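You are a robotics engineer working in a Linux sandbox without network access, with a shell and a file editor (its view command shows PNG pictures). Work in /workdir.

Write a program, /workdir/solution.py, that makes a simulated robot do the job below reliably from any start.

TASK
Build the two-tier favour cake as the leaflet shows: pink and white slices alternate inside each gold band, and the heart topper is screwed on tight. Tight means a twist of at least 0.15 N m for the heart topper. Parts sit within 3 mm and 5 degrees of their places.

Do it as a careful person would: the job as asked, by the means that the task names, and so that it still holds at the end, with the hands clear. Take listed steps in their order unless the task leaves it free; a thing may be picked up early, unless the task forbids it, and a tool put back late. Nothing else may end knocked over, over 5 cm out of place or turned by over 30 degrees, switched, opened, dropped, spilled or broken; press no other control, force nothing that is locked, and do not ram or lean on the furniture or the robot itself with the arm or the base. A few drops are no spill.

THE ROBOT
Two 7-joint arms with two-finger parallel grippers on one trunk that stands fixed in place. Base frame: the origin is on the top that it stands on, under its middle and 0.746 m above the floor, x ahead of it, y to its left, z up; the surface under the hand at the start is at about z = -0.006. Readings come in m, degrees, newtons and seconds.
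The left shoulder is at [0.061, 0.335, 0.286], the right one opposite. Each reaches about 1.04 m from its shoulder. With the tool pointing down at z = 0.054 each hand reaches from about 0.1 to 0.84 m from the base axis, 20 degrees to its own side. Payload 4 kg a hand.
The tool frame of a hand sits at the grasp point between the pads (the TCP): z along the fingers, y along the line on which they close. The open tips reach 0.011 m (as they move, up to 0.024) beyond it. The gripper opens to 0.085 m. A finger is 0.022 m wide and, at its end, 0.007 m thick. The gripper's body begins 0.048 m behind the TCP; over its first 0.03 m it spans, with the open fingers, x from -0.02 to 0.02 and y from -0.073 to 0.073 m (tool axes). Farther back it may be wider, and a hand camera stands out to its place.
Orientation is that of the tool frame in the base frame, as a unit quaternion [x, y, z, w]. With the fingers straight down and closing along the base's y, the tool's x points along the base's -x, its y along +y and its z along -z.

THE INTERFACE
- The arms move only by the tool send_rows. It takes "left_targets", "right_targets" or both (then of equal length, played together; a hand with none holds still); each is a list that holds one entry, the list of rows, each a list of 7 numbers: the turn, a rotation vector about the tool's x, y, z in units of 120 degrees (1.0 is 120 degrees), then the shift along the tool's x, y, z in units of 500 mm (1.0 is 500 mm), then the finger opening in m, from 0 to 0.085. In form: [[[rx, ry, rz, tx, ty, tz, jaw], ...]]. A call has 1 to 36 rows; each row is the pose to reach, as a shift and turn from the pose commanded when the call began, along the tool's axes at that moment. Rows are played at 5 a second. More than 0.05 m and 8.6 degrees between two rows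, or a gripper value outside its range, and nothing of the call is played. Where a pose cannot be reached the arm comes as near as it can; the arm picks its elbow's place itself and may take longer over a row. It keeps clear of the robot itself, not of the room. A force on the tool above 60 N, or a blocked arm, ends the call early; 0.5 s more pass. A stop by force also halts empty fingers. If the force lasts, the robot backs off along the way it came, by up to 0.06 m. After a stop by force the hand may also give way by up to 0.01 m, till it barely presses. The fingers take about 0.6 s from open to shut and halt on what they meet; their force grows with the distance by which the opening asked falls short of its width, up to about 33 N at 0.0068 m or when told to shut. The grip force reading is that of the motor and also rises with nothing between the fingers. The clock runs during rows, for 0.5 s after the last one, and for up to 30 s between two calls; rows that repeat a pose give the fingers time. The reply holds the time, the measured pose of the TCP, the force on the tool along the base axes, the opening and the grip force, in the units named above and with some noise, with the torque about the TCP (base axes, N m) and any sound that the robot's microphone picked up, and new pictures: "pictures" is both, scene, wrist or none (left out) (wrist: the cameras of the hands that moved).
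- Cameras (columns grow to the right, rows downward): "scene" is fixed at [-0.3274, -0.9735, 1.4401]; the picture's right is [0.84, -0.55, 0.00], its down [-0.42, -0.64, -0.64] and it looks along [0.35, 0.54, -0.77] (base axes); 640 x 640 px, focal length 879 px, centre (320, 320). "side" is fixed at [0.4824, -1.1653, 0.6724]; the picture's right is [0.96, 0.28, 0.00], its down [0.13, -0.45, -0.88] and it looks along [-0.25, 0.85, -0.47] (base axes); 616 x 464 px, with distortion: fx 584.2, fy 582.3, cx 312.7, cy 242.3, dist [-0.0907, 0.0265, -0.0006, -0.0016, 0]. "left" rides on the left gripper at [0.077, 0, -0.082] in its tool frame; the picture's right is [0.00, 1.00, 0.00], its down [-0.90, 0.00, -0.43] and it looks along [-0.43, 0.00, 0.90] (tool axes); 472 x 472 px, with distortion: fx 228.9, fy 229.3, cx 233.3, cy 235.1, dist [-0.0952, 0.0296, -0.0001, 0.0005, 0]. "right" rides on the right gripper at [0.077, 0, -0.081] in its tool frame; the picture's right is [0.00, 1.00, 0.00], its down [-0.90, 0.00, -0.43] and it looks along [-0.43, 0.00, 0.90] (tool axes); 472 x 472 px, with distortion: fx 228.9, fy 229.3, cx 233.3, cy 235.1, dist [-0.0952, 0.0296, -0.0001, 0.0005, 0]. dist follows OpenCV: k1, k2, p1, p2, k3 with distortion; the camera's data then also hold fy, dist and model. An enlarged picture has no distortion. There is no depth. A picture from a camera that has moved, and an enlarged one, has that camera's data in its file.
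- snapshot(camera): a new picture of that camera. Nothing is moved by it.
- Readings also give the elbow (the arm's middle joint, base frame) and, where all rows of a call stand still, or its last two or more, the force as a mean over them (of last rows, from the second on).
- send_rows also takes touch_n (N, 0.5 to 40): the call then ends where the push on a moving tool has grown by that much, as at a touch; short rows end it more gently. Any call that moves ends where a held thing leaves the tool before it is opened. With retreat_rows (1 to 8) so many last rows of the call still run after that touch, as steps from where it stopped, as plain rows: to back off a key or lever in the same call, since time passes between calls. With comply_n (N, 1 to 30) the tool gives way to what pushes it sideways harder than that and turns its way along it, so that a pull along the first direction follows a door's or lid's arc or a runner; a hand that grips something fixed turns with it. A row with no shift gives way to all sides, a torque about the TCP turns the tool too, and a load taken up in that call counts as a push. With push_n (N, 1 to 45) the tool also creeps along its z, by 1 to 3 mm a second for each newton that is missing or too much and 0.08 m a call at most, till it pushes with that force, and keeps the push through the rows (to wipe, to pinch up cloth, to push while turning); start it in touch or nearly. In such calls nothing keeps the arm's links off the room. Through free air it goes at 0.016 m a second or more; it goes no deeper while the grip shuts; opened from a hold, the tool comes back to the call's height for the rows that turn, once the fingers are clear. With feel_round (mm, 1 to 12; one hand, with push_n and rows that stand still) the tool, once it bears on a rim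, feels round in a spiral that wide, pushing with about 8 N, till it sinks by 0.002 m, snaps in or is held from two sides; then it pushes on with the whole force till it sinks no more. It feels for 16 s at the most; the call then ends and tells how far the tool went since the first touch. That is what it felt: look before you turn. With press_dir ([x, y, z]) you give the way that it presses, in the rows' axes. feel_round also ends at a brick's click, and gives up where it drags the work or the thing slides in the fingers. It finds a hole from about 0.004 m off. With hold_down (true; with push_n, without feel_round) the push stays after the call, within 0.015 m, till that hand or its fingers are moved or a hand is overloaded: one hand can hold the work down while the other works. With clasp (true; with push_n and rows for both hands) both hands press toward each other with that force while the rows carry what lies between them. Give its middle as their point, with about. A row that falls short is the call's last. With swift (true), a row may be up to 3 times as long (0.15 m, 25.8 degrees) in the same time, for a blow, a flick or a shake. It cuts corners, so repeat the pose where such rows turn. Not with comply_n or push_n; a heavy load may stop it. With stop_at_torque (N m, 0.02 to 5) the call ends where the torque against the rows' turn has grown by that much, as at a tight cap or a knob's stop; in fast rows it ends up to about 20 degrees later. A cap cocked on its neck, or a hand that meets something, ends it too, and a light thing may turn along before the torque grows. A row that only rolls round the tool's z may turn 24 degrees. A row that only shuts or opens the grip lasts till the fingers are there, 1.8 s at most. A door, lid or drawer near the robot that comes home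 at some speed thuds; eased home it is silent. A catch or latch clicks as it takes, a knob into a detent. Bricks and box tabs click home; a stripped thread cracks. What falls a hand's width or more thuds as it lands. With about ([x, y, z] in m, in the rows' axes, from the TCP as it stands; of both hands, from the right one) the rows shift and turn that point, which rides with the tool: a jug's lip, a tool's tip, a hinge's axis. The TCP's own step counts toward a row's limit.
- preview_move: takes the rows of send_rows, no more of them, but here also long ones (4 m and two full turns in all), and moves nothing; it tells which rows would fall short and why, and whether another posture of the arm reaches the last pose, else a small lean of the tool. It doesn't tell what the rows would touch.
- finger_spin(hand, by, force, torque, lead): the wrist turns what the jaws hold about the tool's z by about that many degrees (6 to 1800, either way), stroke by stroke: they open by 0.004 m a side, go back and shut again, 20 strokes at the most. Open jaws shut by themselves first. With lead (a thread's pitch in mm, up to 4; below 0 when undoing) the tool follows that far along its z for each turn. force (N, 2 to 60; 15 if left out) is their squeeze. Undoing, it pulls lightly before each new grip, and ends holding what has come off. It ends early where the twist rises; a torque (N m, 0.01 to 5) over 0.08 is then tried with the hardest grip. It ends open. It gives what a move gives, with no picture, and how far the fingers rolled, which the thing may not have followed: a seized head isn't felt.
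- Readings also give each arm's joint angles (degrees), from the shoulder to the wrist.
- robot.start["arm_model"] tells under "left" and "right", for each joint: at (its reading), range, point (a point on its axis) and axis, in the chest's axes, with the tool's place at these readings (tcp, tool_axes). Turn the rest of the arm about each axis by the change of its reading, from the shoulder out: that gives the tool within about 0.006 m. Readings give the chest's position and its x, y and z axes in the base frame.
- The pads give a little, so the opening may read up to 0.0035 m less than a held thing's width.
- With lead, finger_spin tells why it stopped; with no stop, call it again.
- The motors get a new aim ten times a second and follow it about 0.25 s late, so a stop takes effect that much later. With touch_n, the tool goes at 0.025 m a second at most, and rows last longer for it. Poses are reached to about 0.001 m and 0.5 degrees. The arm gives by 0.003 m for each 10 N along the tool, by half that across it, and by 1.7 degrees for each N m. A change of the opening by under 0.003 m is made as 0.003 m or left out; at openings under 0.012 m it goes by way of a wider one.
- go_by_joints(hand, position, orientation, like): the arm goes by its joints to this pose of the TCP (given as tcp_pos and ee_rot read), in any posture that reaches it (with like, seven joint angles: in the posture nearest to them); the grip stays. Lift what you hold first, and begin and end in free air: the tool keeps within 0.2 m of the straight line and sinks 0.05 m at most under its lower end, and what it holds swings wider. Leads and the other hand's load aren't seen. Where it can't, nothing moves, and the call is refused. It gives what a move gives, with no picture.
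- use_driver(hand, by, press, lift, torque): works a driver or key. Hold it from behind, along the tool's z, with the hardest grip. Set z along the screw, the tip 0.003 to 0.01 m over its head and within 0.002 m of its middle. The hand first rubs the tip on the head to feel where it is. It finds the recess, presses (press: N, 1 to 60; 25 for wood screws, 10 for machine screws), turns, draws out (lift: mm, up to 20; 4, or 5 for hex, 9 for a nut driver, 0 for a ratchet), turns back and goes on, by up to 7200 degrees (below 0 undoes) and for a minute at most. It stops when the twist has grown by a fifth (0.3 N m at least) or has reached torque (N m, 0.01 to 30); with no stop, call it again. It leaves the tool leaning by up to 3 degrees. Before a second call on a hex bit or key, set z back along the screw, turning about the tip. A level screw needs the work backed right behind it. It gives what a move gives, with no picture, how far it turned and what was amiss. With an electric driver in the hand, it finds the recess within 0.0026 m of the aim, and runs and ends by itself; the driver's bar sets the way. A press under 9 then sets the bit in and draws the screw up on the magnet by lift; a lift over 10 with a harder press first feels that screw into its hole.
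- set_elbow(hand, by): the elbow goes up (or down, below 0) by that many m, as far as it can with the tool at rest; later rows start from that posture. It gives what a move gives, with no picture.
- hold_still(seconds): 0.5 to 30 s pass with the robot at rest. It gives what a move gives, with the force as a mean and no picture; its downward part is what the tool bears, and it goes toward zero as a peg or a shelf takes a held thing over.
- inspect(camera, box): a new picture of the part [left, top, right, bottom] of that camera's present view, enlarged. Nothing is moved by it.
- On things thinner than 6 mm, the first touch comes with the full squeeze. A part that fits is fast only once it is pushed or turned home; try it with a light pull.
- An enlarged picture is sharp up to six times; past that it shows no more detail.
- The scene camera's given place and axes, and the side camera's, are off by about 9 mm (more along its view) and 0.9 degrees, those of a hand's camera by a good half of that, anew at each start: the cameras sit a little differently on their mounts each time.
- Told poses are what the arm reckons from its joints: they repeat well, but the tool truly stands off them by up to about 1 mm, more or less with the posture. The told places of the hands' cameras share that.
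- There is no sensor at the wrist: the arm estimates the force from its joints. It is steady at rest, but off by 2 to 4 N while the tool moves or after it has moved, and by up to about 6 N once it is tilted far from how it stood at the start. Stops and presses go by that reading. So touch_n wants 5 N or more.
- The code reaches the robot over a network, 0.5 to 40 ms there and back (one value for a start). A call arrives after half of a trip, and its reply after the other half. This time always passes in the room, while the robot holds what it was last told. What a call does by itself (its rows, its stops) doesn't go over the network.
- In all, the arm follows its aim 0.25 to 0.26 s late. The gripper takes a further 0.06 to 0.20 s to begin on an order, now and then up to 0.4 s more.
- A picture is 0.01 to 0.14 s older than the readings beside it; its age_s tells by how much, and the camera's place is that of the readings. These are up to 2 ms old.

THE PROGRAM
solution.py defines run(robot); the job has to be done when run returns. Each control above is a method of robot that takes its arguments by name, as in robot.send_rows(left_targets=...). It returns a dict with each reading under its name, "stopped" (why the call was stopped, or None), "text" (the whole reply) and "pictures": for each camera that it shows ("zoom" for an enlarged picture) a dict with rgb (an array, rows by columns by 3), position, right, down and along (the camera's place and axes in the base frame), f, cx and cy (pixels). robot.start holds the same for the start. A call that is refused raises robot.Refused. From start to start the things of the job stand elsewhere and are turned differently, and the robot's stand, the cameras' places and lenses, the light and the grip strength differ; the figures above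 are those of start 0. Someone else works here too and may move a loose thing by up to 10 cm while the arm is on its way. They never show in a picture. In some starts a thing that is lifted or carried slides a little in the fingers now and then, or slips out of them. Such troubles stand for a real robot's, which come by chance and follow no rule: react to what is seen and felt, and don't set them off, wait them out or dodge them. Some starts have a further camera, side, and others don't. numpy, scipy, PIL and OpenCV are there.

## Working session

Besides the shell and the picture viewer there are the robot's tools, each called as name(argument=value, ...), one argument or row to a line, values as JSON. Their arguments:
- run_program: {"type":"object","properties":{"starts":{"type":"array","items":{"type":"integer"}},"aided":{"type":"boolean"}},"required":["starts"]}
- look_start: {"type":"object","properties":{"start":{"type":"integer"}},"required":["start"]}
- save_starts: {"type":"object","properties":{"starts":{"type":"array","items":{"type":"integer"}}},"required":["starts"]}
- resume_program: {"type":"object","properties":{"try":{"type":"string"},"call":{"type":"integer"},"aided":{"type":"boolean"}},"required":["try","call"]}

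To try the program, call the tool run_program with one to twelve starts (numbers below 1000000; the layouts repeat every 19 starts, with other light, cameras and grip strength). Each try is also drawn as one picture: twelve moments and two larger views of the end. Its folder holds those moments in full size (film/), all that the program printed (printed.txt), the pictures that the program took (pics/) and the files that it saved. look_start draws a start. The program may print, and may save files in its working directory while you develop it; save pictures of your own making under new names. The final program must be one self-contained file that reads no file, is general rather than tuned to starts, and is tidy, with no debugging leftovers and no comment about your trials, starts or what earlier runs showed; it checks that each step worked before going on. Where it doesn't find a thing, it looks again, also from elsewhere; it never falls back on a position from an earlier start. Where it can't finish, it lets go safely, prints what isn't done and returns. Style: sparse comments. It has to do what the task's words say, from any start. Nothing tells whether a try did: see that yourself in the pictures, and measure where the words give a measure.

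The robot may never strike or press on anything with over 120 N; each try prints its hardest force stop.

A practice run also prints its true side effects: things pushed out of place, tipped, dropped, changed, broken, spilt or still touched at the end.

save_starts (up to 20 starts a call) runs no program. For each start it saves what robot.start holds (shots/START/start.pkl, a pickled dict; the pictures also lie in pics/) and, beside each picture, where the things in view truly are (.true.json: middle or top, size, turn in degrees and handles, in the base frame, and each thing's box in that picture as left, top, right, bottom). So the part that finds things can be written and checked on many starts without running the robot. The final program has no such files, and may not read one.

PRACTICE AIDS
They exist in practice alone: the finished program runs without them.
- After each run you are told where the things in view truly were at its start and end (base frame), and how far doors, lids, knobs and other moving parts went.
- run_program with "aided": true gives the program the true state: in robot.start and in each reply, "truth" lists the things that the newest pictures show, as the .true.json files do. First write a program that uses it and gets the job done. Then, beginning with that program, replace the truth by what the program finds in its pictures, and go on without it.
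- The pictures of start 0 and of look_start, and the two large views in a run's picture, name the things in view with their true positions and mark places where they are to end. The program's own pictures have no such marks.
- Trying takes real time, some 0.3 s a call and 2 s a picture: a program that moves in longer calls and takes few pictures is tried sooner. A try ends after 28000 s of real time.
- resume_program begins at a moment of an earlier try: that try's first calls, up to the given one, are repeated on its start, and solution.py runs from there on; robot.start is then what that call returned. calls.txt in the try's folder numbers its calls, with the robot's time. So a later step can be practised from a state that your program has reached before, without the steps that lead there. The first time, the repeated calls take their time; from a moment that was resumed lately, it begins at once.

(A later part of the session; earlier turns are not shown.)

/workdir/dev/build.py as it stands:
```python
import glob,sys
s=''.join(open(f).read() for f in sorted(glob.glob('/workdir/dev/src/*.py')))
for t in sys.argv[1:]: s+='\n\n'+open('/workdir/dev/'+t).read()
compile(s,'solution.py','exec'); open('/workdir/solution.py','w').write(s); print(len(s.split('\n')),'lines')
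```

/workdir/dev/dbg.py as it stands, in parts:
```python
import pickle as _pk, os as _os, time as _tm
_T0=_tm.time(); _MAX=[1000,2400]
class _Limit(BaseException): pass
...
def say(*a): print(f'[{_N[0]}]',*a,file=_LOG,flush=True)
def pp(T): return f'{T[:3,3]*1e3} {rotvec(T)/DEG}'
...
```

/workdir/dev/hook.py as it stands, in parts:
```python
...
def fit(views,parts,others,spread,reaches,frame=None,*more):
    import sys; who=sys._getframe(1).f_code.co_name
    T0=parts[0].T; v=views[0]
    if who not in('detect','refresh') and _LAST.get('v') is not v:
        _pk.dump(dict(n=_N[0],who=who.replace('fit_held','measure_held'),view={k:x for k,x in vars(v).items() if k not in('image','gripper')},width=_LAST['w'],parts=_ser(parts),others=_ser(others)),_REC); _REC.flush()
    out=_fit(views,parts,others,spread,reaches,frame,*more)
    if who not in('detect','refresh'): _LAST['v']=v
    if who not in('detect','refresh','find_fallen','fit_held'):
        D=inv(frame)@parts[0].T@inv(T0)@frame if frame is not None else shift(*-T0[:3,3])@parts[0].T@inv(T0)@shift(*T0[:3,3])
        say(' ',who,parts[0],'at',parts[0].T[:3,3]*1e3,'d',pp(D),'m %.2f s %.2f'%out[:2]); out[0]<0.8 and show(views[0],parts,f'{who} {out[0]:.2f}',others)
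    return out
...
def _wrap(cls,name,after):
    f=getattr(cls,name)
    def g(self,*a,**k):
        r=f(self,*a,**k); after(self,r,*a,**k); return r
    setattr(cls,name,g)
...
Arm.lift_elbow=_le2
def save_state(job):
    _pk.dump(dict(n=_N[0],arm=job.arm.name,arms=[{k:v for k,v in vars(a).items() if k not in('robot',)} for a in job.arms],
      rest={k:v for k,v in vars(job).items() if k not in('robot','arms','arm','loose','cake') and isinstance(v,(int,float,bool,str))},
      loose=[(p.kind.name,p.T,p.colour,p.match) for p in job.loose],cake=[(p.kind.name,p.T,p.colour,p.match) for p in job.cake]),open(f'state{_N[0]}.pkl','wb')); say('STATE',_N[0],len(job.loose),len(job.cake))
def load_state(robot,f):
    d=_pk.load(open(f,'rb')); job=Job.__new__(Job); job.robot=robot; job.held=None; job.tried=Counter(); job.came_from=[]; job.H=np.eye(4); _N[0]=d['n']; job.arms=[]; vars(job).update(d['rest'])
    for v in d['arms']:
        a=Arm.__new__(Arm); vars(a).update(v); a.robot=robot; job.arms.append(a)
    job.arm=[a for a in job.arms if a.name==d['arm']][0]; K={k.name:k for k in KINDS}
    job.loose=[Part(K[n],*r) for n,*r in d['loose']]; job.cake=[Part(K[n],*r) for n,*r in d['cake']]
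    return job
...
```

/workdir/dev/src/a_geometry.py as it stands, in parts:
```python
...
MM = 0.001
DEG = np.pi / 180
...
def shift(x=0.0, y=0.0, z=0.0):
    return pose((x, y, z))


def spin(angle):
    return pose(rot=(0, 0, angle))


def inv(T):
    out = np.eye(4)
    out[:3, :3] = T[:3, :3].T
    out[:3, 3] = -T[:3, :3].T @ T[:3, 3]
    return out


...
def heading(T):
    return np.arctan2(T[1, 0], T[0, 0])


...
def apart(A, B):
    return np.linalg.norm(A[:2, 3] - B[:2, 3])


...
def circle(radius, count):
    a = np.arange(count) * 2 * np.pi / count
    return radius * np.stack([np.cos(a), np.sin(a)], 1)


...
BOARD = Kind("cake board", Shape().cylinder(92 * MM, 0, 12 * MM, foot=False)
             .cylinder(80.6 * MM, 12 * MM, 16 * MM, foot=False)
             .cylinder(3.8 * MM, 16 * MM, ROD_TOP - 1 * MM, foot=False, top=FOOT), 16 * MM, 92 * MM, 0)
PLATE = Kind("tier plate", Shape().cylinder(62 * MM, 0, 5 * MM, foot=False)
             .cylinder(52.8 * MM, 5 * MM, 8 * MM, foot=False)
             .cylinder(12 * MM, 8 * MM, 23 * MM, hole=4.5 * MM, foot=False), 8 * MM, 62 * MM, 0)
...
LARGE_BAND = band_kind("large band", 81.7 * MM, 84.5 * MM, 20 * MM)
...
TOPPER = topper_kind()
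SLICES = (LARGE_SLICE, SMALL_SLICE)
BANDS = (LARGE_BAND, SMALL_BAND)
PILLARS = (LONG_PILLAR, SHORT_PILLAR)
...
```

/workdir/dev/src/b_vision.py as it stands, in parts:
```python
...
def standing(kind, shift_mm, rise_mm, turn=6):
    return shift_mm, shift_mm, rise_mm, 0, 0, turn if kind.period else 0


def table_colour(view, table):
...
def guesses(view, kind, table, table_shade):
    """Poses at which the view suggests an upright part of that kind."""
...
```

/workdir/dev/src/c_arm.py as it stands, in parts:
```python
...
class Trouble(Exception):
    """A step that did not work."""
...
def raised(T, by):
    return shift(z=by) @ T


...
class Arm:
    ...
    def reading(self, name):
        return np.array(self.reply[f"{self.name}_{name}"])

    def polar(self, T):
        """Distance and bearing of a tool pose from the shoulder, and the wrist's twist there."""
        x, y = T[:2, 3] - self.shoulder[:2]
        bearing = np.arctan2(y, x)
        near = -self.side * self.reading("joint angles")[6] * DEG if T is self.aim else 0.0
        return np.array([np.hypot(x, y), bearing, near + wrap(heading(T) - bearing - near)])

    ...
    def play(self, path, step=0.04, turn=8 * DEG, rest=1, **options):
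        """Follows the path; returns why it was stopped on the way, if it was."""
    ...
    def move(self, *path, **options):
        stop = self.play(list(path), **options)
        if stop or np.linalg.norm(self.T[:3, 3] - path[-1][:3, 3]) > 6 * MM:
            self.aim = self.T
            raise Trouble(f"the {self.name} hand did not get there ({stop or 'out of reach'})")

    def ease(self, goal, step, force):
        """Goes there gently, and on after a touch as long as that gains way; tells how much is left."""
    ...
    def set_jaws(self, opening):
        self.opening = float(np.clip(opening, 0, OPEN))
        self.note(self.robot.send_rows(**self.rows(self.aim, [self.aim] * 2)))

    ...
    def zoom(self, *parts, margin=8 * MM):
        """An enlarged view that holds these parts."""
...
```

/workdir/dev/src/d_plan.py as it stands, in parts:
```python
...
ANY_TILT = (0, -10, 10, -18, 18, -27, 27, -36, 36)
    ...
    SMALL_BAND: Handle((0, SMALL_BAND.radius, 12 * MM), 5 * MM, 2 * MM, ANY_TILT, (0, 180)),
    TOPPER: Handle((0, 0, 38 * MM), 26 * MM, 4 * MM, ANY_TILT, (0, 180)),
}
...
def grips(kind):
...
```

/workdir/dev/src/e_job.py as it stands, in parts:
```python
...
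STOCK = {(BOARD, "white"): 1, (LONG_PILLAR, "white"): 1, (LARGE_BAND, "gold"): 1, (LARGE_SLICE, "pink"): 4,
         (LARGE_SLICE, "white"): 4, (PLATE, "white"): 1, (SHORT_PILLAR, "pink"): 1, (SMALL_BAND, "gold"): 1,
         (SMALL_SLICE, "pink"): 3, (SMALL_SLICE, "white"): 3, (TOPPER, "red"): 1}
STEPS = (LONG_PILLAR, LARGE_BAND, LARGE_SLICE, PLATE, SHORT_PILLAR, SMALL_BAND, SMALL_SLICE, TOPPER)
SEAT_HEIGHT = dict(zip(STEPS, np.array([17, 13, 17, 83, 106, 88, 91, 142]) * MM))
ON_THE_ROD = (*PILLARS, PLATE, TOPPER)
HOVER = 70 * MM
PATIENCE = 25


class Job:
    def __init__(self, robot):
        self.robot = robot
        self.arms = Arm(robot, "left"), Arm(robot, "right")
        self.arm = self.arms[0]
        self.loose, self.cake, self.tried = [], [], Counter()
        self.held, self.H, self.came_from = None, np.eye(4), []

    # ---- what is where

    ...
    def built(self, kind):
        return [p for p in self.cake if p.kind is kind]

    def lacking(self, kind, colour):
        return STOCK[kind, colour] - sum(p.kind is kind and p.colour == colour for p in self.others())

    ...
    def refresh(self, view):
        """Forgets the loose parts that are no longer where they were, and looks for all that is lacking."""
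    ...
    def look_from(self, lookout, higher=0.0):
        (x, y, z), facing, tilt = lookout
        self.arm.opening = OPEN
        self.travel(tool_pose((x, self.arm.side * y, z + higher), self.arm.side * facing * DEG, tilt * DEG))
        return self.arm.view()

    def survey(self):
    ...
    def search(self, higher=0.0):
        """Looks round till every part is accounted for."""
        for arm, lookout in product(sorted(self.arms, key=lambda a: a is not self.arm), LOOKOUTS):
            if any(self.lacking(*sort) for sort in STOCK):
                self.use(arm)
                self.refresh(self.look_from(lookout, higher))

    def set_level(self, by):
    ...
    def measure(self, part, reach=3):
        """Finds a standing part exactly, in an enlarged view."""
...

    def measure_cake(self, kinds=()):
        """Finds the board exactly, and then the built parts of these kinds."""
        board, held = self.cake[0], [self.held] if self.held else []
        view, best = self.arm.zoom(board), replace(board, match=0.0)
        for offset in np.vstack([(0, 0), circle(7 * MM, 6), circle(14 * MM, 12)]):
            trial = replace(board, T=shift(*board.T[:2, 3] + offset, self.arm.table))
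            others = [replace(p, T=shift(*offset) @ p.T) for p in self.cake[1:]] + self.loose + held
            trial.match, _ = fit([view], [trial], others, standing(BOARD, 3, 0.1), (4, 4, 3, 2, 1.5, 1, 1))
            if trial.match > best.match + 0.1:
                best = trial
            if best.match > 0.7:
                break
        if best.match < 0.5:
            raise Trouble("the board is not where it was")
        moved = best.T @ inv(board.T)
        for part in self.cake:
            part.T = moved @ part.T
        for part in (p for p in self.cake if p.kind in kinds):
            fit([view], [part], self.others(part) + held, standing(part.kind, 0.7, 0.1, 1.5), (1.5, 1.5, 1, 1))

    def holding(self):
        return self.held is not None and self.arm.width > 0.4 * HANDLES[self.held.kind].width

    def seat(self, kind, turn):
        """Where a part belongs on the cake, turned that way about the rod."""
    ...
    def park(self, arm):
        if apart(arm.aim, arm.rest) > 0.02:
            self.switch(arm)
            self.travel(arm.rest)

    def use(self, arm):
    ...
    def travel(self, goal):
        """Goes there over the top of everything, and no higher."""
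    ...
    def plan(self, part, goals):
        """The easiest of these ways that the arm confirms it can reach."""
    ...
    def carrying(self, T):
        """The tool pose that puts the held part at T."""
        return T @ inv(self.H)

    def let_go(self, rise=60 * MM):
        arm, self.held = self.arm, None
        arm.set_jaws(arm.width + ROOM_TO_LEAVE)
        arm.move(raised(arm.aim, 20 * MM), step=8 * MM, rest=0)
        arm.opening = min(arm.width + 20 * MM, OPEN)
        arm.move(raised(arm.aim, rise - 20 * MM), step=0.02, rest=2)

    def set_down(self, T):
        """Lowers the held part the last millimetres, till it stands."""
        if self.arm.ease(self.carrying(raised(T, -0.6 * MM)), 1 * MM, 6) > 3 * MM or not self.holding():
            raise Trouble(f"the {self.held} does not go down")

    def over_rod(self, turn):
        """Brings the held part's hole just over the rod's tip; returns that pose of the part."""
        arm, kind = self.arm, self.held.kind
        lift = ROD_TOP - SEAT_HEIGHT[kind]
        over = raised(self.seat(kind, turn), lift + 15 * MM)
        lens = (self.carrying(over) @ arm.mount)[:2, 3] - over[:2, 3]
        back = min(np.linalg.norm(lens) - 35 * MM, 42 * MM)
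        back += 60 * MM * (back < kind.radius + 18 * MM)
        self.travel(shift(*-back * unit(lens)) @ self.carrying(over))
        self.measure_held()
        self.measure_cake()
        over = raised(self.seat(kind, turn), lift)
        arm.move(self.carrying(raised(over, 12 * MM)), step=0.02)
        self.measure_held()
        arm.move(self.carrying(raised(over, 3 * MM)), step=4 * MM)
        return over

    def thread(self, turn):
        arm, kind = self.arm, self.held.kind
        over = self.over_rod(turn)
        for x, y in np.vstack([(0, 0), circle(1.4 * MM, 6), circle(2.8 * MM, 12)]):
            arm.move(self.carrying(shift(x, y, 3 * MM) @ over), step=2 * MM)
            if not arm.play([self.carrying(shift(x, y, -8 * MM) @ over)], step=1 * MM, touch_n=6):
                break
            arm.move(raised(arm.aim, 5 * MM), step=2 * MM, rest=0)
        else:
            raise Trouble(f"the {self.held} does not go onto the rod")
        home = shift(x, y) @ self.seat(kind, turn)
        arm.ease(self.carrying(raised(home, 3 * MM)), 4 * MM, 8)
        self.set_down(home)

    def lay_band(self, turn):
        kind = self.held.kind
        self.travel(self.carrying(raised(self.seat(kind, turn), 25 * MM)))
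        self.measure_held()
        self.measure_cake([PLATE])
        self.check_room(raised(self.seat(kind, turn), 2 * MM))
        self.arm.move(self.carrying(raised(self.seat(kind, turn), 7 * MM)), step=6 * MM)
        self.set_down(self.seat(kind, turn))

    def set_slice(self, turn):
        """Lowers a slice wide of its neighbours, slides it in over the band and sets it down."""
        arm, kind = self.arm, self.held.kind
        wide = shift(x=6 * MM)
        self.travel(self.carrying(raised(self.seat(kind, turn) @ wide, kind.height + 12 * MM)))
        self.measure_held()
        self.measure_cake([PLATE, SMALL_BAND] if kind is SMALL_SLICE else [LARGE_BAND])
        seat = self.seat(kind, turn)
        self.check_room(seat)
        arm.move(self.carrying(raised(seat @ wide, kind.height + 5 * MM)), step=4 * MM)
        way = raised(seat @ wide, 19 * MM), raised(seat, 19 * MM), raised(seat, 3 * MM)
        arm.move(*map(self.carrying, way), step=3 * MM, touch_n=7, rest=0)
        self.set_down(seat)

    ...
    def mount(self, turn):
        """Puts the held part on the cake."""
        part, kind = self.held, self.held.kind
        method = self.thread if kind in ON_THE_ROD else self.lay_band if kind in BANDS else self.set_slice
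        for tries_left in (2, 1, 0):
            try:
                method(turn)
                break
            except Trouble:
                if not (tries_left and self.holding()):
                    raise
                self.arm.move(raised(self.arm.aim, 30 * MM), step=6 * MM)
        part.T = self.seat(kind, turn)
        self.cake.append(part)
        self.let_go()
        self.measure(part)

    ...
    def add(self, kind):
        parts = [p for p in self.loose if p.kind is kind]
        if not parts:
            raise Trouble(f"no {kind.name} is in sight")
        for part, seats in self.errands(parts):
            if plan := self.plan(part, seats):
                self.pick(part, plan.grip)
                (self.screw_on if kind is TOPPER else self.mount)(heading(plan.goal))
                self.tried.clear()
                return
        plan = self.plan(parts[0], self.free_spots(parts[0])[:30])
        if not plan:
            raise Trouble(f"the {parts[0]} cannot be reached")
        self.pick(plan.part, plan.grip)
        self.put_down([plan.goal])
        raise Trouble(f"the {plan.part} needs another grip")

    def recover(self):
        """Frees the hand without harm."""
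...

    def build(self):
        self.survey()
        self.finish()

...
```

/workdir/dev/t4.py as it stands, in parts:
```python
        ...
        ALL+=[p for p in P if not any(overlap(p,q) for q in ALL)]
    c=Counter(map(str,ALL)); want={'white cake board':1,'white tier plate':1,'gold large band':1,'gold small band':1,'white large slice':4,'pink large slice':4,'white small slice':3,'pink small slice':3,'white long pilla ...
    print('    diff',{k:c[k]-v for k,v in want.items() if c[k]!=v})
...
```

resume_program(
  try="020_start6",
  call=475,
)

```text
start 6: the program ran to its end; ended at 1055 s after 140 calls; force stops 0; side effects: cake topper is still touched; picture: runs/022_start6/film.png
truly, at the start (base frame, m): cake board middle [0.286, 0.047, 0.073], turned -100.0 degrees; long white pillar middle [0.287, -0.355, 0.03], turned -65.0 degrees; large gold band middle [0.379, -0.188, 0.007], turned -100.0 degrees; silver tier plate middle [0.472, 0.103, 0.008], turned -102.0 degrees; short pink pillar middle [0.154, -0.339, 0.015], turned -76.0 degrees; small gold band middle [0.363, -0.204, 0.006], turned -92.0 degrees; large pink cake slice middle [0.22, 0.202, 0.026], turned -102.0 degrees; large white cake slice middle [0.188, 0.419, 0.026], turned -77.0 degrees; large pink cake slice middle [0.263, 0.314, 0.026], turned -100.0 degrees; large white cake slice middle [0.36, 0.186, 0.026], turned -105.0 degrees; large pink cake slice middle [0.385, 0.395, 0.026], turned -67.0 degrees; large white cake slice middle [0.348, 0.274, 0.026], turned -102.0 degrees; large pink cake slice middle [0.448, 0.259, 0.026], turned -109.0 degrees; large white cake slice middle [0.496, 0.348, 0.026], turned -126.0 degrees; small pink cake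 slice middle [0.185, -0.154, 0.021], turned -101.0 degrees; small white cake slice middle [0.098, 0.037, 0.021], turned -64.0 degrees
truly, at the end (base frame, m): cake board middle [0.288, 0.05, 0.073], turned -125.0 degrees; large gold band middle [0.287, 0.05, 0.02], turned 100.0 degrees; silver tier plate middle [0.288, 0.051, 0.091], turned 22.0 degrees; short pink pillar middle [0.289, 0.05, 0.12], turned -165.0 degrees; small gold band middle [0.287, 0.05, 0.092], turned 82.0 degrees; large pink cake slice middle [0.331, 0.069, 0.043], turned -69.0 degrees; large white cake slice middle [0.331, 0.031, 0.043], turned -115.0 degrees; large pink cake slice middle [0.302, 0.003, 0.043], turned -163.0 degrees; large white cake slice middle [0.242, 0.07, 0.043], turned 65.0 degrees; large pink cake slice middle [0.241, 0.034, 0.043], turned 108.0 degrees; large white cake slice middle [0.305, 0.094, 0.043], turned -26.0 degrees; large pink cake slice middle [0.269, 0.095, 0.043], turned 20.0 degrees; large white cake slice middle [0.264, 0.007, 0.043], turned 152.0 degrees; small pink cake slice middle [0.253, 0.048, 0.111], turned 86.0 degrees; small white cake slice middle [0.268, 0.078, 0.111], turned 29.0 degrees; small pink cake slice middle [0.302, 0.021, 0.111], turned -160.0 degrees
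```

```bash
cd /workdir/dev; grep -v -E "jaws|guarded" ../runs/022_start6/log.txt | sed 's/  */ /g; s/np.float64//g; s/\(\.[0-9][0-9]\)[0-9]*/\1/g' | cut -c1-130 | head -120
```

```text
[476] STOP stopped in row 14 (left hand): the force on the tool changed by as much as was asked; the commanded pose now lies on th
[476] touch z 146.7 tw 96.5 F [-0.3 -0.6 2. ] M 0.17 w 5.9 35.3
[478] turn0 z 146.2 tw -83.4 F [-1.5 -0.1 8.6] M 0.24 w 5.9 35.6
[481] back z 142.9 tw 96.5 F [-0.6 -0.1 0.6] M 0.03 w 50.5 0.0
[483] cake ((0.73), (0.32)) [-0.3 0.1 0.5] [ 0. -0. -0.1]
[484] topper ((0.98), (0.95)) [286.4 48.8 146. ]
[487] turn1 z 145.0 tw -83.3 F [-2.2 -0.6 8.1] M 0.17 w 5.9 35.4
[490] back z 141.2 tw 96.7 F [-2.5 0.6 0.4] M 0.15 w 50.5 0.1
[492] cake ((0.71), (0.32)) [-0.3 0.1 0.4] [ 0. 0. -0.]
[493] topper ((1.0), (0.95)) [286.5 49. 145.3]
[496] turn2 z 145.1 tw -83.2 F [-3.5 -1.6 8.9] M 0.14 w 5.9 34.9
[499] back z 141.5 tw 96.5 F [-1.3 -1.7 1.5] M 0.13 w 50.5 0.0
[501] cake ((0.73), (0.31)) [-0.2 -0.1 0.3] [ 0. -0. -0.1]
[502] topper ((1.0), (0.95)) [286.6 48.8 144.6]
[505] turn3 z 144.2 tw -83.3 F [-4.9 -0.6 9.3] M 0.14 w 5.9 35.2
[508] back z 139.6 tw 96.3 F [-0.7 0.4 -0.1] M 0.07 w 50.5 0.0
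[510] cake ((0.70), (0.31)) [-0.3 0.3 0.4] [ 0. 0. -0.]
[511] topper ((0.98), (0.94)) [286.5 49.1 144.1]
[514] turn4 z 143.4 tw -83.2 F [-1.9 1.8 9.6] M 0.12 w 5.9 35.3
[517] back z 140.0 tw 96.5 F [-0.1 -1.3 1. ] M 0.20 w 50.5 0.1
[519] cake ((0.72), (0.31)) [-0.2 0.2 0.3] [ 0. 0. -0.1]
[520] topper ((0.98), (0.95)) [286.6 48.9 143.3]
[523] turn5 z 142.2 tw -83.4 F [-2.8 -0.8 7.9] M 0.07 w 5.9 34.9
[526] back z 139.2 tw 96.5 F [ 0.7 -0.4 0.4] M 0.15 w 50.5 0.0
[528] cake ((0.63), (0.31)) [0.1 0. 0. ] [0. 0. 0.3]
[529] topper ((1.0), (0.95)) [286.7 49. 142.8]
[532] turn6 z 141.2 tw -82.2 F [-0.3 -1.5 6.3] M 0.74 w 6.5 35.4
[535] back z 138.8 tw 96.0 F [-1.6 -1. 1.9] M 0.15 w 50.5 0.1
[537] cake ((0.41), (0.32)) [1.6 0.9 0.1] [0. 0. 5.3]
[538] topper ((1.0), (0.95)) [286.7 49.7 142.8]
[540] turn7 z 141.8 tw 82.9 F [-1.3 -0.5 8.2] M 0.93 w 6.5 35.8
[541] turn7 z 141.5 tw 67.5 F [-0.8 -0.1 8.3] M 0.77 w 6.5 35.7
[542] turn7 z 141.3 tw 52.5 F [0.9 1.7 7.6] M 0.74 w 6.5 35.8
[543] turn7 z 140.9 tw 37.4 F [-2.4 0.6 8.8] M 0.75 w 6.5 35.6
[544] turn7 z 140.8 tw 22.9 F [-1.7 -1.3 7.7] M 0.70 w 6.7 36.6
[545] turn7 z 140.4 tw 7.9 F [ 0.1 -0.4 3.2] M 0.81 w 6.5 36.5
[546] turn7 z 139.8 tw -7.2 F [-0.4 -2.4 5.1] M 0.77 w 6.5 35.8
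[547] turn7 z 139.6 tw -22.0 F [-1.3 0.6 7.5] M 0.89 w 6.7 36.3
[548] turn7 z 139.3 tw -37.0 F [-1.5 -0.4 8.9] M 0.74 w 7.3 37.3
[549] turn7 z 139.1 tw -52.1 F [-1.8 -0.2 8.5] M 0.98 w 6.7 36.4
[550] turn7 z 138.9 tw -66.9 F [-0.1 -0.4 7.7] M 0.88 w 7.3 36.9
[551] turn7 z 138.8 tw -82.1 F [-1.7 -0.1 10.4] M 0.75 w 7.3 36.7
[554] back z 139.9 tw 95.2 F [-0.8 -1.3 0.7] M 0.15 w 50.5 0.0
[556] cake ((0.32), (0.31)) [-0.5 0.5 0.1] [ 0. -0. -1.8]
[557] topper ((0.68), (0.95)) [286.3 49.8 142.2]
[559] turn8 z 141.7 tw 83.1 F [-0.6 -0.3 7.3] M 0.78 w 6.5 35.9
[560] turn8 z 141.5 tw 68.2 F [-1.1 0. 7.4] M 0.86 w 6.7 36.2
[561] turn8 z 141.1 tw 52.9 F [-1.9 -0.3 8. ] M 0.79 w 6.5 35.9
[562] turn8 z 140.8 tw 38.2 F [-3.2 -1.1 6.8] M 0.73 w 6.5 35.6
[563] turn8 z 140.4 tw 23.0 F [-0.6 0.3 6. ] M 0.83 w 6.5 35.5
[564] turn8 z 140.1 tw 8.1 F [-1.4 0.7 6.3] M 0.86 w 6.5 35.9
[565] turn8 z 139.9 tw -7.2 F [-1.8 -0.4 5.8] M 0.72 w 6.5 35.6
[566] turn8 z 139.6 tw -22.2 F [-2. 0.5 9.7] M 0.82 w 6.7 36.0
[567] turn8 z 139.4 tw -37.3 F [-1.5 -0.5 7.9] M 0.82 w 6.5 36.0
[568] turn8 z 139.1 tw -52.0 F [-1.4 -0.9 8.1] M 0.64 w 6.5 36.1
[569] turn8 z 138.9 tw -66.7 F [-2.6 -1.7 7.3] M 0.88 w 7.6 36.2
[570] turn8 z 138.6 tw -81.8 F [-1.4 -1. 5.4] M 0.75 w 7.6 37.2
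[573] back z 138.8 tw 95.5 F [-0.8 0.3 -1.4] M 0.07 w 50.5 0.0
[575] cake ((0.30), (0.32)) [ 1.1 1.7 -0. ] [-0. 0. 6.4]
[576] topper ((0.81), (0.95)) [286.9 50.3 142.6]
[578] turn9 z 140.9 tw 82.7 F [-1.7 -0.3 8.4] M 1.02 w 7.6 36.9
[579] turn9 z 140.6 tw 68.0 F [-1.1 -0.5 7.9] M 0.94 w 6.7 36.3
[580] turn9 z 140.4 tw 52.5 F [-0.7 -1.2 7.8] M 0.75 w 6.5 35.7
[581] turn9 z 140.1 tw 38.1 F [-0.6 -1.4 7.3] M 0.94 w 8.4 37.2
[582] turn9 z 139.3 tw 22.5 F [-2. 0.2 8.7] M 0.68 w 6.5 36.5
[583] turn9 z 139.0 tw 7.3 F [-0.6 -0.6 7.4] M 0.63 w 6.5 35.7
[584] turn9 z 139.1 tw -7.6 F [0.3 0.8 6.9] M 0.70 w 6.5 35.6
[585] turn9 z 138.7 tw -22.5 F [-0.6 -0.2 4. ] M 0.64 w 6.5 35.6
[586] turn9 z 138.3 tw -37.3 F [-0.3 0.4 8.9] M 0.81 w 7.6 37.3
[587] turn9 z 138.2 tw -52.3 F [ 0.1 -1. 8.4] M 0.83 w 7.3 36.7
[588] turn9 z 137.9 tw -67.5 F [-0.6 0.5 10.1] M 0.93 w 7.6 36.6
[589] turn9 z 137.6 tw -82.5 F [-2.3 -0.7 7.9] M 0.72 w 6.7 36.3
[592] back z 138.0 tw 95.5 F [-1.2 -1. 1.9] M 0.24 w 50.5 0.0
[594] cake ((0.28), (0.32)) [1.9 0.2 0.2] [ 0. -0. 0.8]
[595] topper ((0.96), (0.95)) [287.2 50.3 142.5]
[597] turn10 z 139.5 tw 82.8 F [-2.4 0.4 6.7] M 0.88 w 6.5 36.2
[598] turn10 z 139.2 tw 68.1 F [-0.1 0. 9.1] M 0.74 w 8.1 36.7
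[599] turn10 z 138.9 tw 52.9 F [-1.7 0.5 9.5] M 0.87 w 7.3 37.0
[600] turn10 z 138.6 tw 38.0 F [-3.6 0.4 10.6] M 0.78 w 7.6 36.8
[601] turn10 z 138.2 tw 22.6 F [-0.5 -0.2 8.3] M 0.74 w 7.3 36.3
[602] turn10 z 137.9 tw 7.9 F [-0.5 -1.5 10.7] M 0.77 w 7.6 37.0
[603] turn10 z 137.7 tw -7.5 F [-2.9 0.3 8.5] M 0.87 w 6.7 36.4
[604] turn10 z 137.6 tw -22.1 F [-1. 1.4 7.7] M 0.86 w 7.6 36.7
[605] turn10 z 137.3 tw -37.4 F [-1.7 -2.2 3.6] M 0.62 w 6.5 35.4
[606] turn10 z 137.1 tw -52.0 F [-0.7 0.3 7.4] M 0.66 w 7.3 36.1
[607] turn10 z 136.9 tw -67.5 F [-1.5 2.1 8.8] M 0.65 w 7.6 37.2
[608] turn10 z 136.7 tw -82.3 F [-1.5 -0.1 9.4] M 0.71 w 6.7 35.9
[611] back z 136.3 tw 95.5 F [0.8 0. 1.4] M 0.10 w 50.5 0.1
[613] cake ((0.34), (0.32)) [0.2 1.6 0.5] [ 0. -0. 1.4]
[614] topper ((1.0), (0.95)) [287.6 50.7 142.7]
[615] END
[615] real 999 cpu 8
```

```bash
cd /workdir/dev
python - <<'E'
s=open('src/e_job.py').read()
a=s.index('    def measure_cake'); b=s.index('    def holding')
s=s[:a]+'''    def place_cake(self, view, afresh=False):
        """Fits all that is built to the view, from where it stood or from wherever the view suggests."""
        board, table = self.cake[0], self.arm.table
        others, spots, best = self.loose + [self.held] * bool(self.held), [board.T], None
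        for kind, level in ((BOARD, 0), (LARGE_BAND, SEAT_HEIGHT[LARGE_BAND])):
            if afresh and self.built(kind):
                spots += guesses(view, kind, table + level, table_colour(view, table))
        least = 0.5
        for spot in spots:
            cake = [replace(p, T=shift(*np.r_[spot[:2, 3], table] - board.T[:3, 3]) @ p.T) for p in self.cake]
            rounds = [p for p in cake if not p.kind.period]
            match, shown = fit([view], rounds, [p for p in cake if p.kind.period] + others, standing(BOARD, 3, 0.1),
                               (4, 4, 3, 2, 1.5, 1, 1))
            if match > least and shown > 0.08:
                best, least = cake, match + 0.15
        for part, found in zip(self.cake, best or ()):
            part.T = found.T
        return best is not None

    def measure_cake(self, kinds=()):
        """Finds the cake exactly, and then its built parts of these kinds."""
        view = self.arm.zoom(*self.cake)
        if not self.place_cake(view):
            self.cake_lost = not self.place_cake(self.arm.view(), afresh=True)
            raise Trouble("the board is not where it was")
        for part in (p for p in self.cake if p.kind in kinds):
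            fit([view], [part], self.others(part) + [self.held] * bool(self.held), standing(part.kind, 0.7, 0.1, 1.5),
                (1.5, 1.5, 1, 1))

'''+s[b:]
s=s.replace("        self.measure_cake()\n","        self.measure_cake([BOARD])\n").replace("self.measure_cake([PLATE])","self.measure_cake([BOARD, PLATE])").replace("else [LARGE_BAND])\n","else [BOARD, LARGE_BAND])\n")
s=s.replace("""        self.held, self.H, self.came_from = None, np.eye(4), []
""","""        self.held, self.H, self.came_from = None, np.eye(4), []
        self.cake_lost = self.tight = False
""")
s=s.replace("""            if any(self.lacking(*sort) for sort in STOCK):
                self.use(arm)
                self.refresh(self.look_from(lookout, higher))
""","""            if self.cake_lost or any(self.lacking(*sort) for sort in STOCK):
                self.use(arm)
                view = self.look_from(lookout, higher)
                self.cake_lost = self.cake_lost and not self.place_cake(view, afresh=True)
                self.refresh(view)
""")
a=s.index('    def thread'); b=s.index('    def lay_band')
s=s[:a]+'''    def onto_rod(self, turn, depth):
        """Feels round the rod's tip till the held part slips that far over it; returns the offset at which it did."""
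        arm, over = self.arm, self.over_rod(turn)
        for x, y in np.vstack([(0, 0), circle(1.4 * MM, 6), circle(2.8 * MM, 12)]):
            arm.move(self.carrying(shift(x, y, 3 * MM) @ over), step=2 * MM)
            touched = arm.play([self.carrying(shift(x, y, -8 * MM) @ over)], step=1 * MM, touch_n=6)
            if not self.holding():
                break
            if not touched or (arm.T @ self.H)[2, 3] < over[2, 3] - depth:
                return shift(x, y)
            arm.move(raised(arm.aim, 5 * MM), step=2 * MM, rest=0)
        raise Trouble(f"the {self.held} does not go onto the rod")

    def thread(self, turn):
        home = self.onto_rod(turn, 6 * MM) @ self.seat(self.held.kind, turn)
        self.arm.ease(self.carrying(raised(home, 3 * MM)), 4 * MM, 8)
        self.set_down(home)

    def start_topper(self, turn):
        self.onto_rod(turn, 4 * MM)
        self.twist(np.pi, 8 * DEG, stop_at_torque=2 * SNUG)

    def twist(self, angle, pace, **options):
        """Turns the held topper clockwise, bearing down on it so that the board stays put."""
        T = self.arm.aim @ self.H
        return self.arm.play([self.carrying(T @ spin(-angle * k / 3)) for k in (1, 2, 3)], turn=pace, rest=2, push_n=8,
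                             **options)

    def take_topper(self):
        """Grips the topper on the rod, with the wrist wound back for a stroke."""
        arm, part, grip = self.arm, self.built(TOPPER)[0], grips(TOPPER)[0]
        part.T = min((part.T, part.T @ spin(np.pi)), key=lambda T: abs(arm.polar(T @ grip.G)[2] - 45 * DEG))
        if apart(arm.aim, part.T) > 10 * MM:
            arm.opening = CLEAR_OF_HEART
            self.travel(raised(part.T @ grip.G, 40 * MM))
        else:
            arm.set_jaws(CLEAR_OF_HEART)
            back = arm.polar(arm.aim)[2] - arm.polar(part.T @ grip.G)[2]
            arm.play([arm.aim @ spin(back * k / 3) for k in (1, 2, 3)], turn=16 * DEG, rest=2)
            arm.aim = arm.T
        self.measure(part)
        arm.move(part.T @ grip.G, step=4 * MM)
        arm.set_jaws(0)
        self.held, self.H = part, inv(arm.aim) @ part.T

    def tighten(self):
        """Turns the topper home stroke by stroke, till its twist stays well above that of the free thread."""
        part, free = self.built(TOPPER)[0], []
        self.use(self.arm)
        for stroke in range(16):
            self.take_topper()
            arm = self.arm
            free.append(arm.reading("ft_torque")[2])
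            far = part.T[2, 3] - self.seat(TOPPER, 0)[2, 3] > 2 * MM
            for _ in range(6):
                angle = min(arm.polar(arm.aim)[2] + 90 * DEG, np.pi)
                if self.tight or angle < 10 * DEG or not self.twist(angle, (8 if far else 3) * DEG, stop_at_torque=SNUG):
                    break
                felt = []
                for _ in range(3):
                    self.twist(1.5 * DEG, 1 * DEG)
                    felt.append(arm.reading("ft_torque")[2] - np.mean(free))
                self.tight = np.mean(felt[1:]) > SNUG
            part.T, self.held = arm.T @ self.H, None
            if self.tight:
                return self.let_go()
        raise Trouble("the heart topper does not get tight")

'''+s[b:]
s=s.replace("""        method = self.thread if kind in ON_THE_ROD else self.lay_band if kind in BANDS else self.set_slice
""","""        method = (self.set_slice if kind in SLICES else self.lay_band if kind in BANDS
                  else self.start_topper if kind is TOPPER else self.thread)
        if kind is TOPPER:
            turn += 110 * DEG - self.arm.polar(self.carrying(self.seat(kind, turn)))[2]
""")
s=s.replace("""        part.T = self.seat(kind, turn)
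        self.cake.append(part)
        self.let_go()
""","""        part.T = self.arm.T @ self.H if kind is TOPPER else self.seat(kind, turn)
        self.cake.append(part)
        self.let_go()
""")
s=s.replace("(self.screw_on if kind is TOPPER else self.mount)(heading(plan.goal))","self.mount(heading(plan.goal))")
s=s.replace("""ON_THE_ROD = (*PILLARS, PLATE, TOPPER)
""","").replace("PATIENCE = 25\n","CLEAR_OF_HEART = 48 * MM\nSNUG = 0.33  # N m; well over what is asked, as the reading wanders\nPATIENCE = 12\n")
a=s.index('    def build(self)')
s=s[:a]+'''    def undone(self):
        """The steps still to do, in the leaflet's order."""
        short = [k for k in STEPS if len(self.built(k)) < sum(n for (kind, _), n in STOCK.items() if kind is k)]
        return short or [TOPPER] * (not self.tight)

    def build(self):
        self.survey()
        self.finish()

    def finish(self):
        troubles, troubled = 0, False
        while self.undone():
            try:
                if troubled:
                    self.recover()
                    self.search()
                troubled = False
                self.tighten() if self.built(TOPPER) else self.add(self.undone()[0])
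            except Trouble:
                troubles, troubled = troubles + 1, True
                if troubles > PATIENCE:
                    raise


def run(robot):
    job = Job(robot)
    try:
        job.build()
    except (Trouble, robot.Refused) as trouble:
        print(f"Stopped, because {trouble}. Not done: {', '.join(kind.name for kind in job.undone())}.")
        with suppress(Trouble, robot.Refused):
            job.recover()
    with suppress(Trouble, robot.Refused):
        job.park(job.arm)
'''
open('src/e_job.py','w').write(s)
s=open('src/d_plan.py').read()
s=s.replace("26 * MM, 4 * MM, ANY_TILT","26 * MM, 6 * MM, ANY_TILT")
open('src/d_plan.py','w').write(s)
s=open('hook.py').read()
s=s.replace("def save_state(job):","""_wrap(Job,'twist',lambda s,r,a,*x,**k:say('  twist',round(a/DEG),bool(r),'tw %.1f'%(s.arm.polar(s.arm.T)[2]/DEG),'M %.2f'%s.arm.reading('ft_torque')[2],'F',s.arm.reading('wrist_force'),'w %.1f'%(s.arm.width*1e3)))
_wrap(Job,'tighten',lambda s,r:say('CHECK tight'))
def save_state(job):""").replace("job.came_from=[];","job.came_from=[]; job.cake_lost=job.tight=False;")
s=s.replace("out[0]<0.8 and show","out[0]<0.65 and show")
open('hook.py','w').write(s)
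E
cat > x.py <<'E'
def _run(robot):
    job=load_state(robot,'/workdir/runs/018_start6/state439.pkl'); job.finish(); job.park(job.arm)
E
python build.py dbg.py hook.py x.py
```

```text
1516 lines
```

resume_program(
  try="018_start6",
  call=439,
)

```text
start 6: the program ran to its end; ended at 897 s after 88 calls; force stops 0; side effects: none; picture: runs/023_start6/film.png
truly, at the start (base frame, m): cake board middle [0.286, 0.047, 0.073], turned -100.0 degrees; long white pillar middle [0.287, -0.355, 0.03], turned -65.0 degrees; large gold band middle [0.379, -0.188, 0.007], turned -100.0 degrees; silver tier plate middle [0.472, 0.103, 0.008], turned -102.0 degrees; short pink pillar middle [0.154, -0.339, 0.015], turned -76.0 degrees; small gold band middle [0.363, -0.204, 0.006], turned -92.0 degrees; large pink cake slice middle [0.22, 0.202, 0.026], turned -102.0 degrees; large white cake slice middle [0.188, 0.419, 0.026], turned -77.0 degrees; large pink cake slice middle [0.263, 0.314, 0.026], turned -100.0 degrees; large white cake slice middle [0.36, 0.186, 0.026], turned -105.0 degrees; large pink cake slice middle [0.385, 0.395, 0.026], turned -67.0 degrees; large white cake slice middle [0.348, 0.274, 0.026], turned -102.0 degrees; large pink cake slice middle [0.448, 0.259, 0.026], turned -109.0 degrees; large white cake slice middle [0.496, 0.348, 0.026], turned -126.0 degrees; small pink cake slice middle [0.185, -0.154, 0.021], turned -101.0 degrees; small white cake slice middle [0.098, 0.037, 0.021], turned -64.0 degrees
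truly, at the end (base frame, m): cake board middle [0.286, 0.049, 0.073], turned -100.0 degrees; large gold band middle [0.287, 0.048, 0.02], turned 20.0 degrees; silver tier plate middle [0.285, 0.05, 0.091], turned 47.0 degrees; short pink pillar middle [0.287, 0.049, 0.12], turned -139.0 degrees; small gold band middle [0.285, 0.05, 0.092], turned 22.0 degrees; large pink cake slice middle [0.287, 0.002, 0.043], turned -180.0 degrees; large white cake slice middle [0.253, 0.015, 0.043], turned 135.0 degrees; large pink cake slice middle [0.24, 0.048, 0.043], turned 90.0 degrees; large white cake slice middle [0.319, 0.082, 0.043], turned -45.0 degrees; large pink cake slice middle [0.286, 0.095, 0.043], turned 0.0 degrees; large white cake slice middle [0.32, 0.016, 0.043], turned -135.0 degrees; large pink cake slice middle [0.332, 0.049, 0.043], turned -90.0 degrees; large white cake slice middle [0.254, 0.082, 0.043], turned 45.0 degrees; small pink cake slice middle [0.269, 0.078, 0.111], turned 31.0 degrees; small white cake slice middle [0.301, 0.079, 0.111], turned -29.0 degrees; small pink cake slice middle [0.269, 0.021, 0.111], turned 150.0 degrees
```

```bash
cd /workdir/dev; grep -v -E "jaws|STOP" ../runs/023_start6/log.txt | sed 's/  */ /g; s/red heart //' | cut -c1-120 | head -100
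```

```text
[441] PLAN topper left from [ 82.3 -167. ] to [286.4 47.3 138.5] 0 facing 0 tilt 0 cost 8.8
[445] measure topper at [ 82.1 -166.9 -2.5] d [-0.2 0.1 0.8] [0. 0. 1.3] m 0.97 s 0.97
[447] measure topper at [ 82.5 -167.1 -2.5] d [ 0.3 -0.2 -0. ] [0. 0. 0.] m 0.97 s 0.97
[448] guarded False err [-0.3 -0. 0.5] [-0.2 -1.5 0.7]
[451] held topper d [-0.2 0. -0.1] [ 0. -0.1 0.1] m 1.00 s 0.48 
[453] held topper d [ 0. -0. -0.1] [ 0. -0. 0.1] m 1.00 s 0.48 
[454] place_cake white cake board at [287. 47.4 -3.4] d [ 0.6 0.1 -0.1] [0. 0. 0.] m 0.72 s 0.28
[454] measure_cake white cake board at [286.7 47.8 -3.5] d [-0.3 0.3 -0. ] [ 0. 0. -0.] m 0.83 s 0.18
[456] held topper d [ 0.1 0. -0.1] [0. 0. 0.] m 1.00 s 0.48 
[459] guarded True err [-0.2 0.5 1.8] [-0.3 0. 1.9]
[461] twist 180 False tw -69.7 M 0.16 F [-3.3 0.2 8.8] w 5.9
[465] measure topper at [285.5 48. 142.9] d [0.1 0.1 0.3] [-0. -0. 0.4] m 0.93 s 0.97
[465] STATE 465 0 21
[469] measure topper at [285.9 48.6 143. ] d [0.3 0.6 0.1] [-0. -0. 0.1] m 0.97 s 0.97
[473] twist 180 False tw -69.6 M 0.12 F [-4.2 -0.5 8.7] w 5.9
[477] measure topper at [286.1 48.3 142.2] d [ 0.5 0.6 -0.3] [-0. -0. 0.2] m 0.98 s 0.96
[481] twist 180 False tw -69.4 M 0.18 F [-2.8 -1.1 8.2] w 5.9
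[485] measure topper at [286.3 48.4 141.5] d [-0.1 0.7 0.4] [ 0. 0. -0.2] m 0.95 s 0.94
[489] twist 180 False tw -69.7 M 0.06 F [-1.8 -1.6 9. ] w 5.9
[493] measure topper at [286.3 48.2 140.8] d [0.1 1. 0.5] [ 0. 0. -0.1] m 0.95 s 0.96
[497] twist 180 False tw -70.0 M 0.04 F [-0.1 1.9 7. ] w 5.9
[501] measure topper at [286.2 48.4 140.4] d [0.6 0.6 0.3] [ 0. -0. 0.1] m 0.98 s 0.94
[505] twist 180 False tw -70.0 M 0.18 F [-2.1 -0.2 8.9] w 5.9
[509] measure topper at [286.2 48.7 139.6] d [ 0.7 0.9 -0.3] [-0. -0. 0.2] m 0.98 s 0.96
[512] guarded True err [ 0.8 -0.3 -0.5] [ 1. -1.7 1.1]
[512] twist 180 True tw 25.4 M -0.09 F [ 1. -1.7 1.1] w 5.9
[513] twist 2 False tw 25.0 M 0.19 F [-1.1 -0.3 7.8] w 5.9
[514] twist 2 False tw 23.4 M 0.39 F [-1.1 -0.2 4.8] w 5.9
[515] twist 2 False tw 22.3 M 0.23 F [-2.2 -0.4 11.8] w 5.9
[516] guarded True err [ 0.3 -0.4 0.1] [-1.3 -2.1 1.8]
[516] twist 112 True tw 15.2 M 0.34 F [-1.3 -2.1 1.8] w 5.9
[517] twist 2 False tw 14.0 M 0.50 F [-3.1 -1. 8.6] w 6.5
[518] twist 2 False tw 12.3 M 0.44 F [-2.7 -1.2 8.9] w 5.9
[519] twist 2 False tw 10.9 M 0.44 F [-2. -1. 9.7] w 5.9
[520] guarded True err [ 0. -0.1 0.2] [-0.7 -0.5 0.6]
[520] twist 101 True tw 9.7 M -0.12 F [-0.7 -0.5 0.6] w 5.9
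[521] twist 2 False tw 9.2 M 0.25 F [-2.8 0.9 10. ] w 5.9
[522] twist 2 False tw 8.0 M 0.59 F [-2.8 -0.9 2.9] w 5.9
[523] twist 2 False tw 6.4 M 0.51 F [-3.8 0.6 12.1] w 6.5
[526] CHECK tight
[527] END
[527] real 428 cpu 2
```

```bash
cd /workdir/dev; python - <<'E'
s=open('src/e_job.py').read()
a=s.index('        for stroke in range(16):'); b=s.index('        raise Trouble("the heart topper does not get tight")')
s=s[:a]+'''        for _ in range(16):
            self.take_topper()
            free.append(arm.reading("ft_torque")[2])
            for _ in range(8):
                angle = min(arm.polar(arm.aim)[2] + 90 * DEG, np.pi)
                if self.tight or angle < 10 * DEG or not self.twist(angle, 5 * DEG, stop_at_torque=SNUG):
                    break
                felt = []
                for _ in range(4):
                    self.twist(1.3 * DEG, 1 * DEG)
                    felt.append(arm.reading("ft_torque")[2] - np.mean(free))
                self.tight = np.mean(felt[1:]) > SNUG
            part.T, self.held = arm.T @ self.H, None
            if self.tight:
                return self.let_go()
            arm.set_jaws(CLEAR_OF_HEART)
            free.append(arm.reading("ft_torque")[2])
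'''+s[b:]
s=s.replace("""        part, free = self.built(TOPPER)[0], []
        self.use(self.arm)
""","""        arm, part, free = self.arm, self.built(TOPPER)[0], []
""")
s=s.replace("""            arm.set_jaws(CLEAR_OF_HEART)
            back =""","""            back =""")
open('src/e_job.py','w').write(s)
s=open('hook.py').read()
s=s.replace("def save_state(job):","""def _mt(s,r,turn):
    p=s.cake[-1]; D=inv(s.seat(p.kind,turn))@p.T; bad=np.linalg.norm(D[:3,3])>2*MM or (p.kind in SLICES and abs(heading(D))>2*DEG)
    say('CHECK'*bool(bad and p.kind is not TOPPER),'seated',p,pp(D))
_wrap(Job,'mount',_mt)
def save_state(job):""")
open('hook.py','w').write(s)
E
sed -i 's/_MAX=\[1000,2400\]/_MAX=[1100,5400]/' dbg.py; python build.py dbg.py hook.py
```

```text
1514 lines
```

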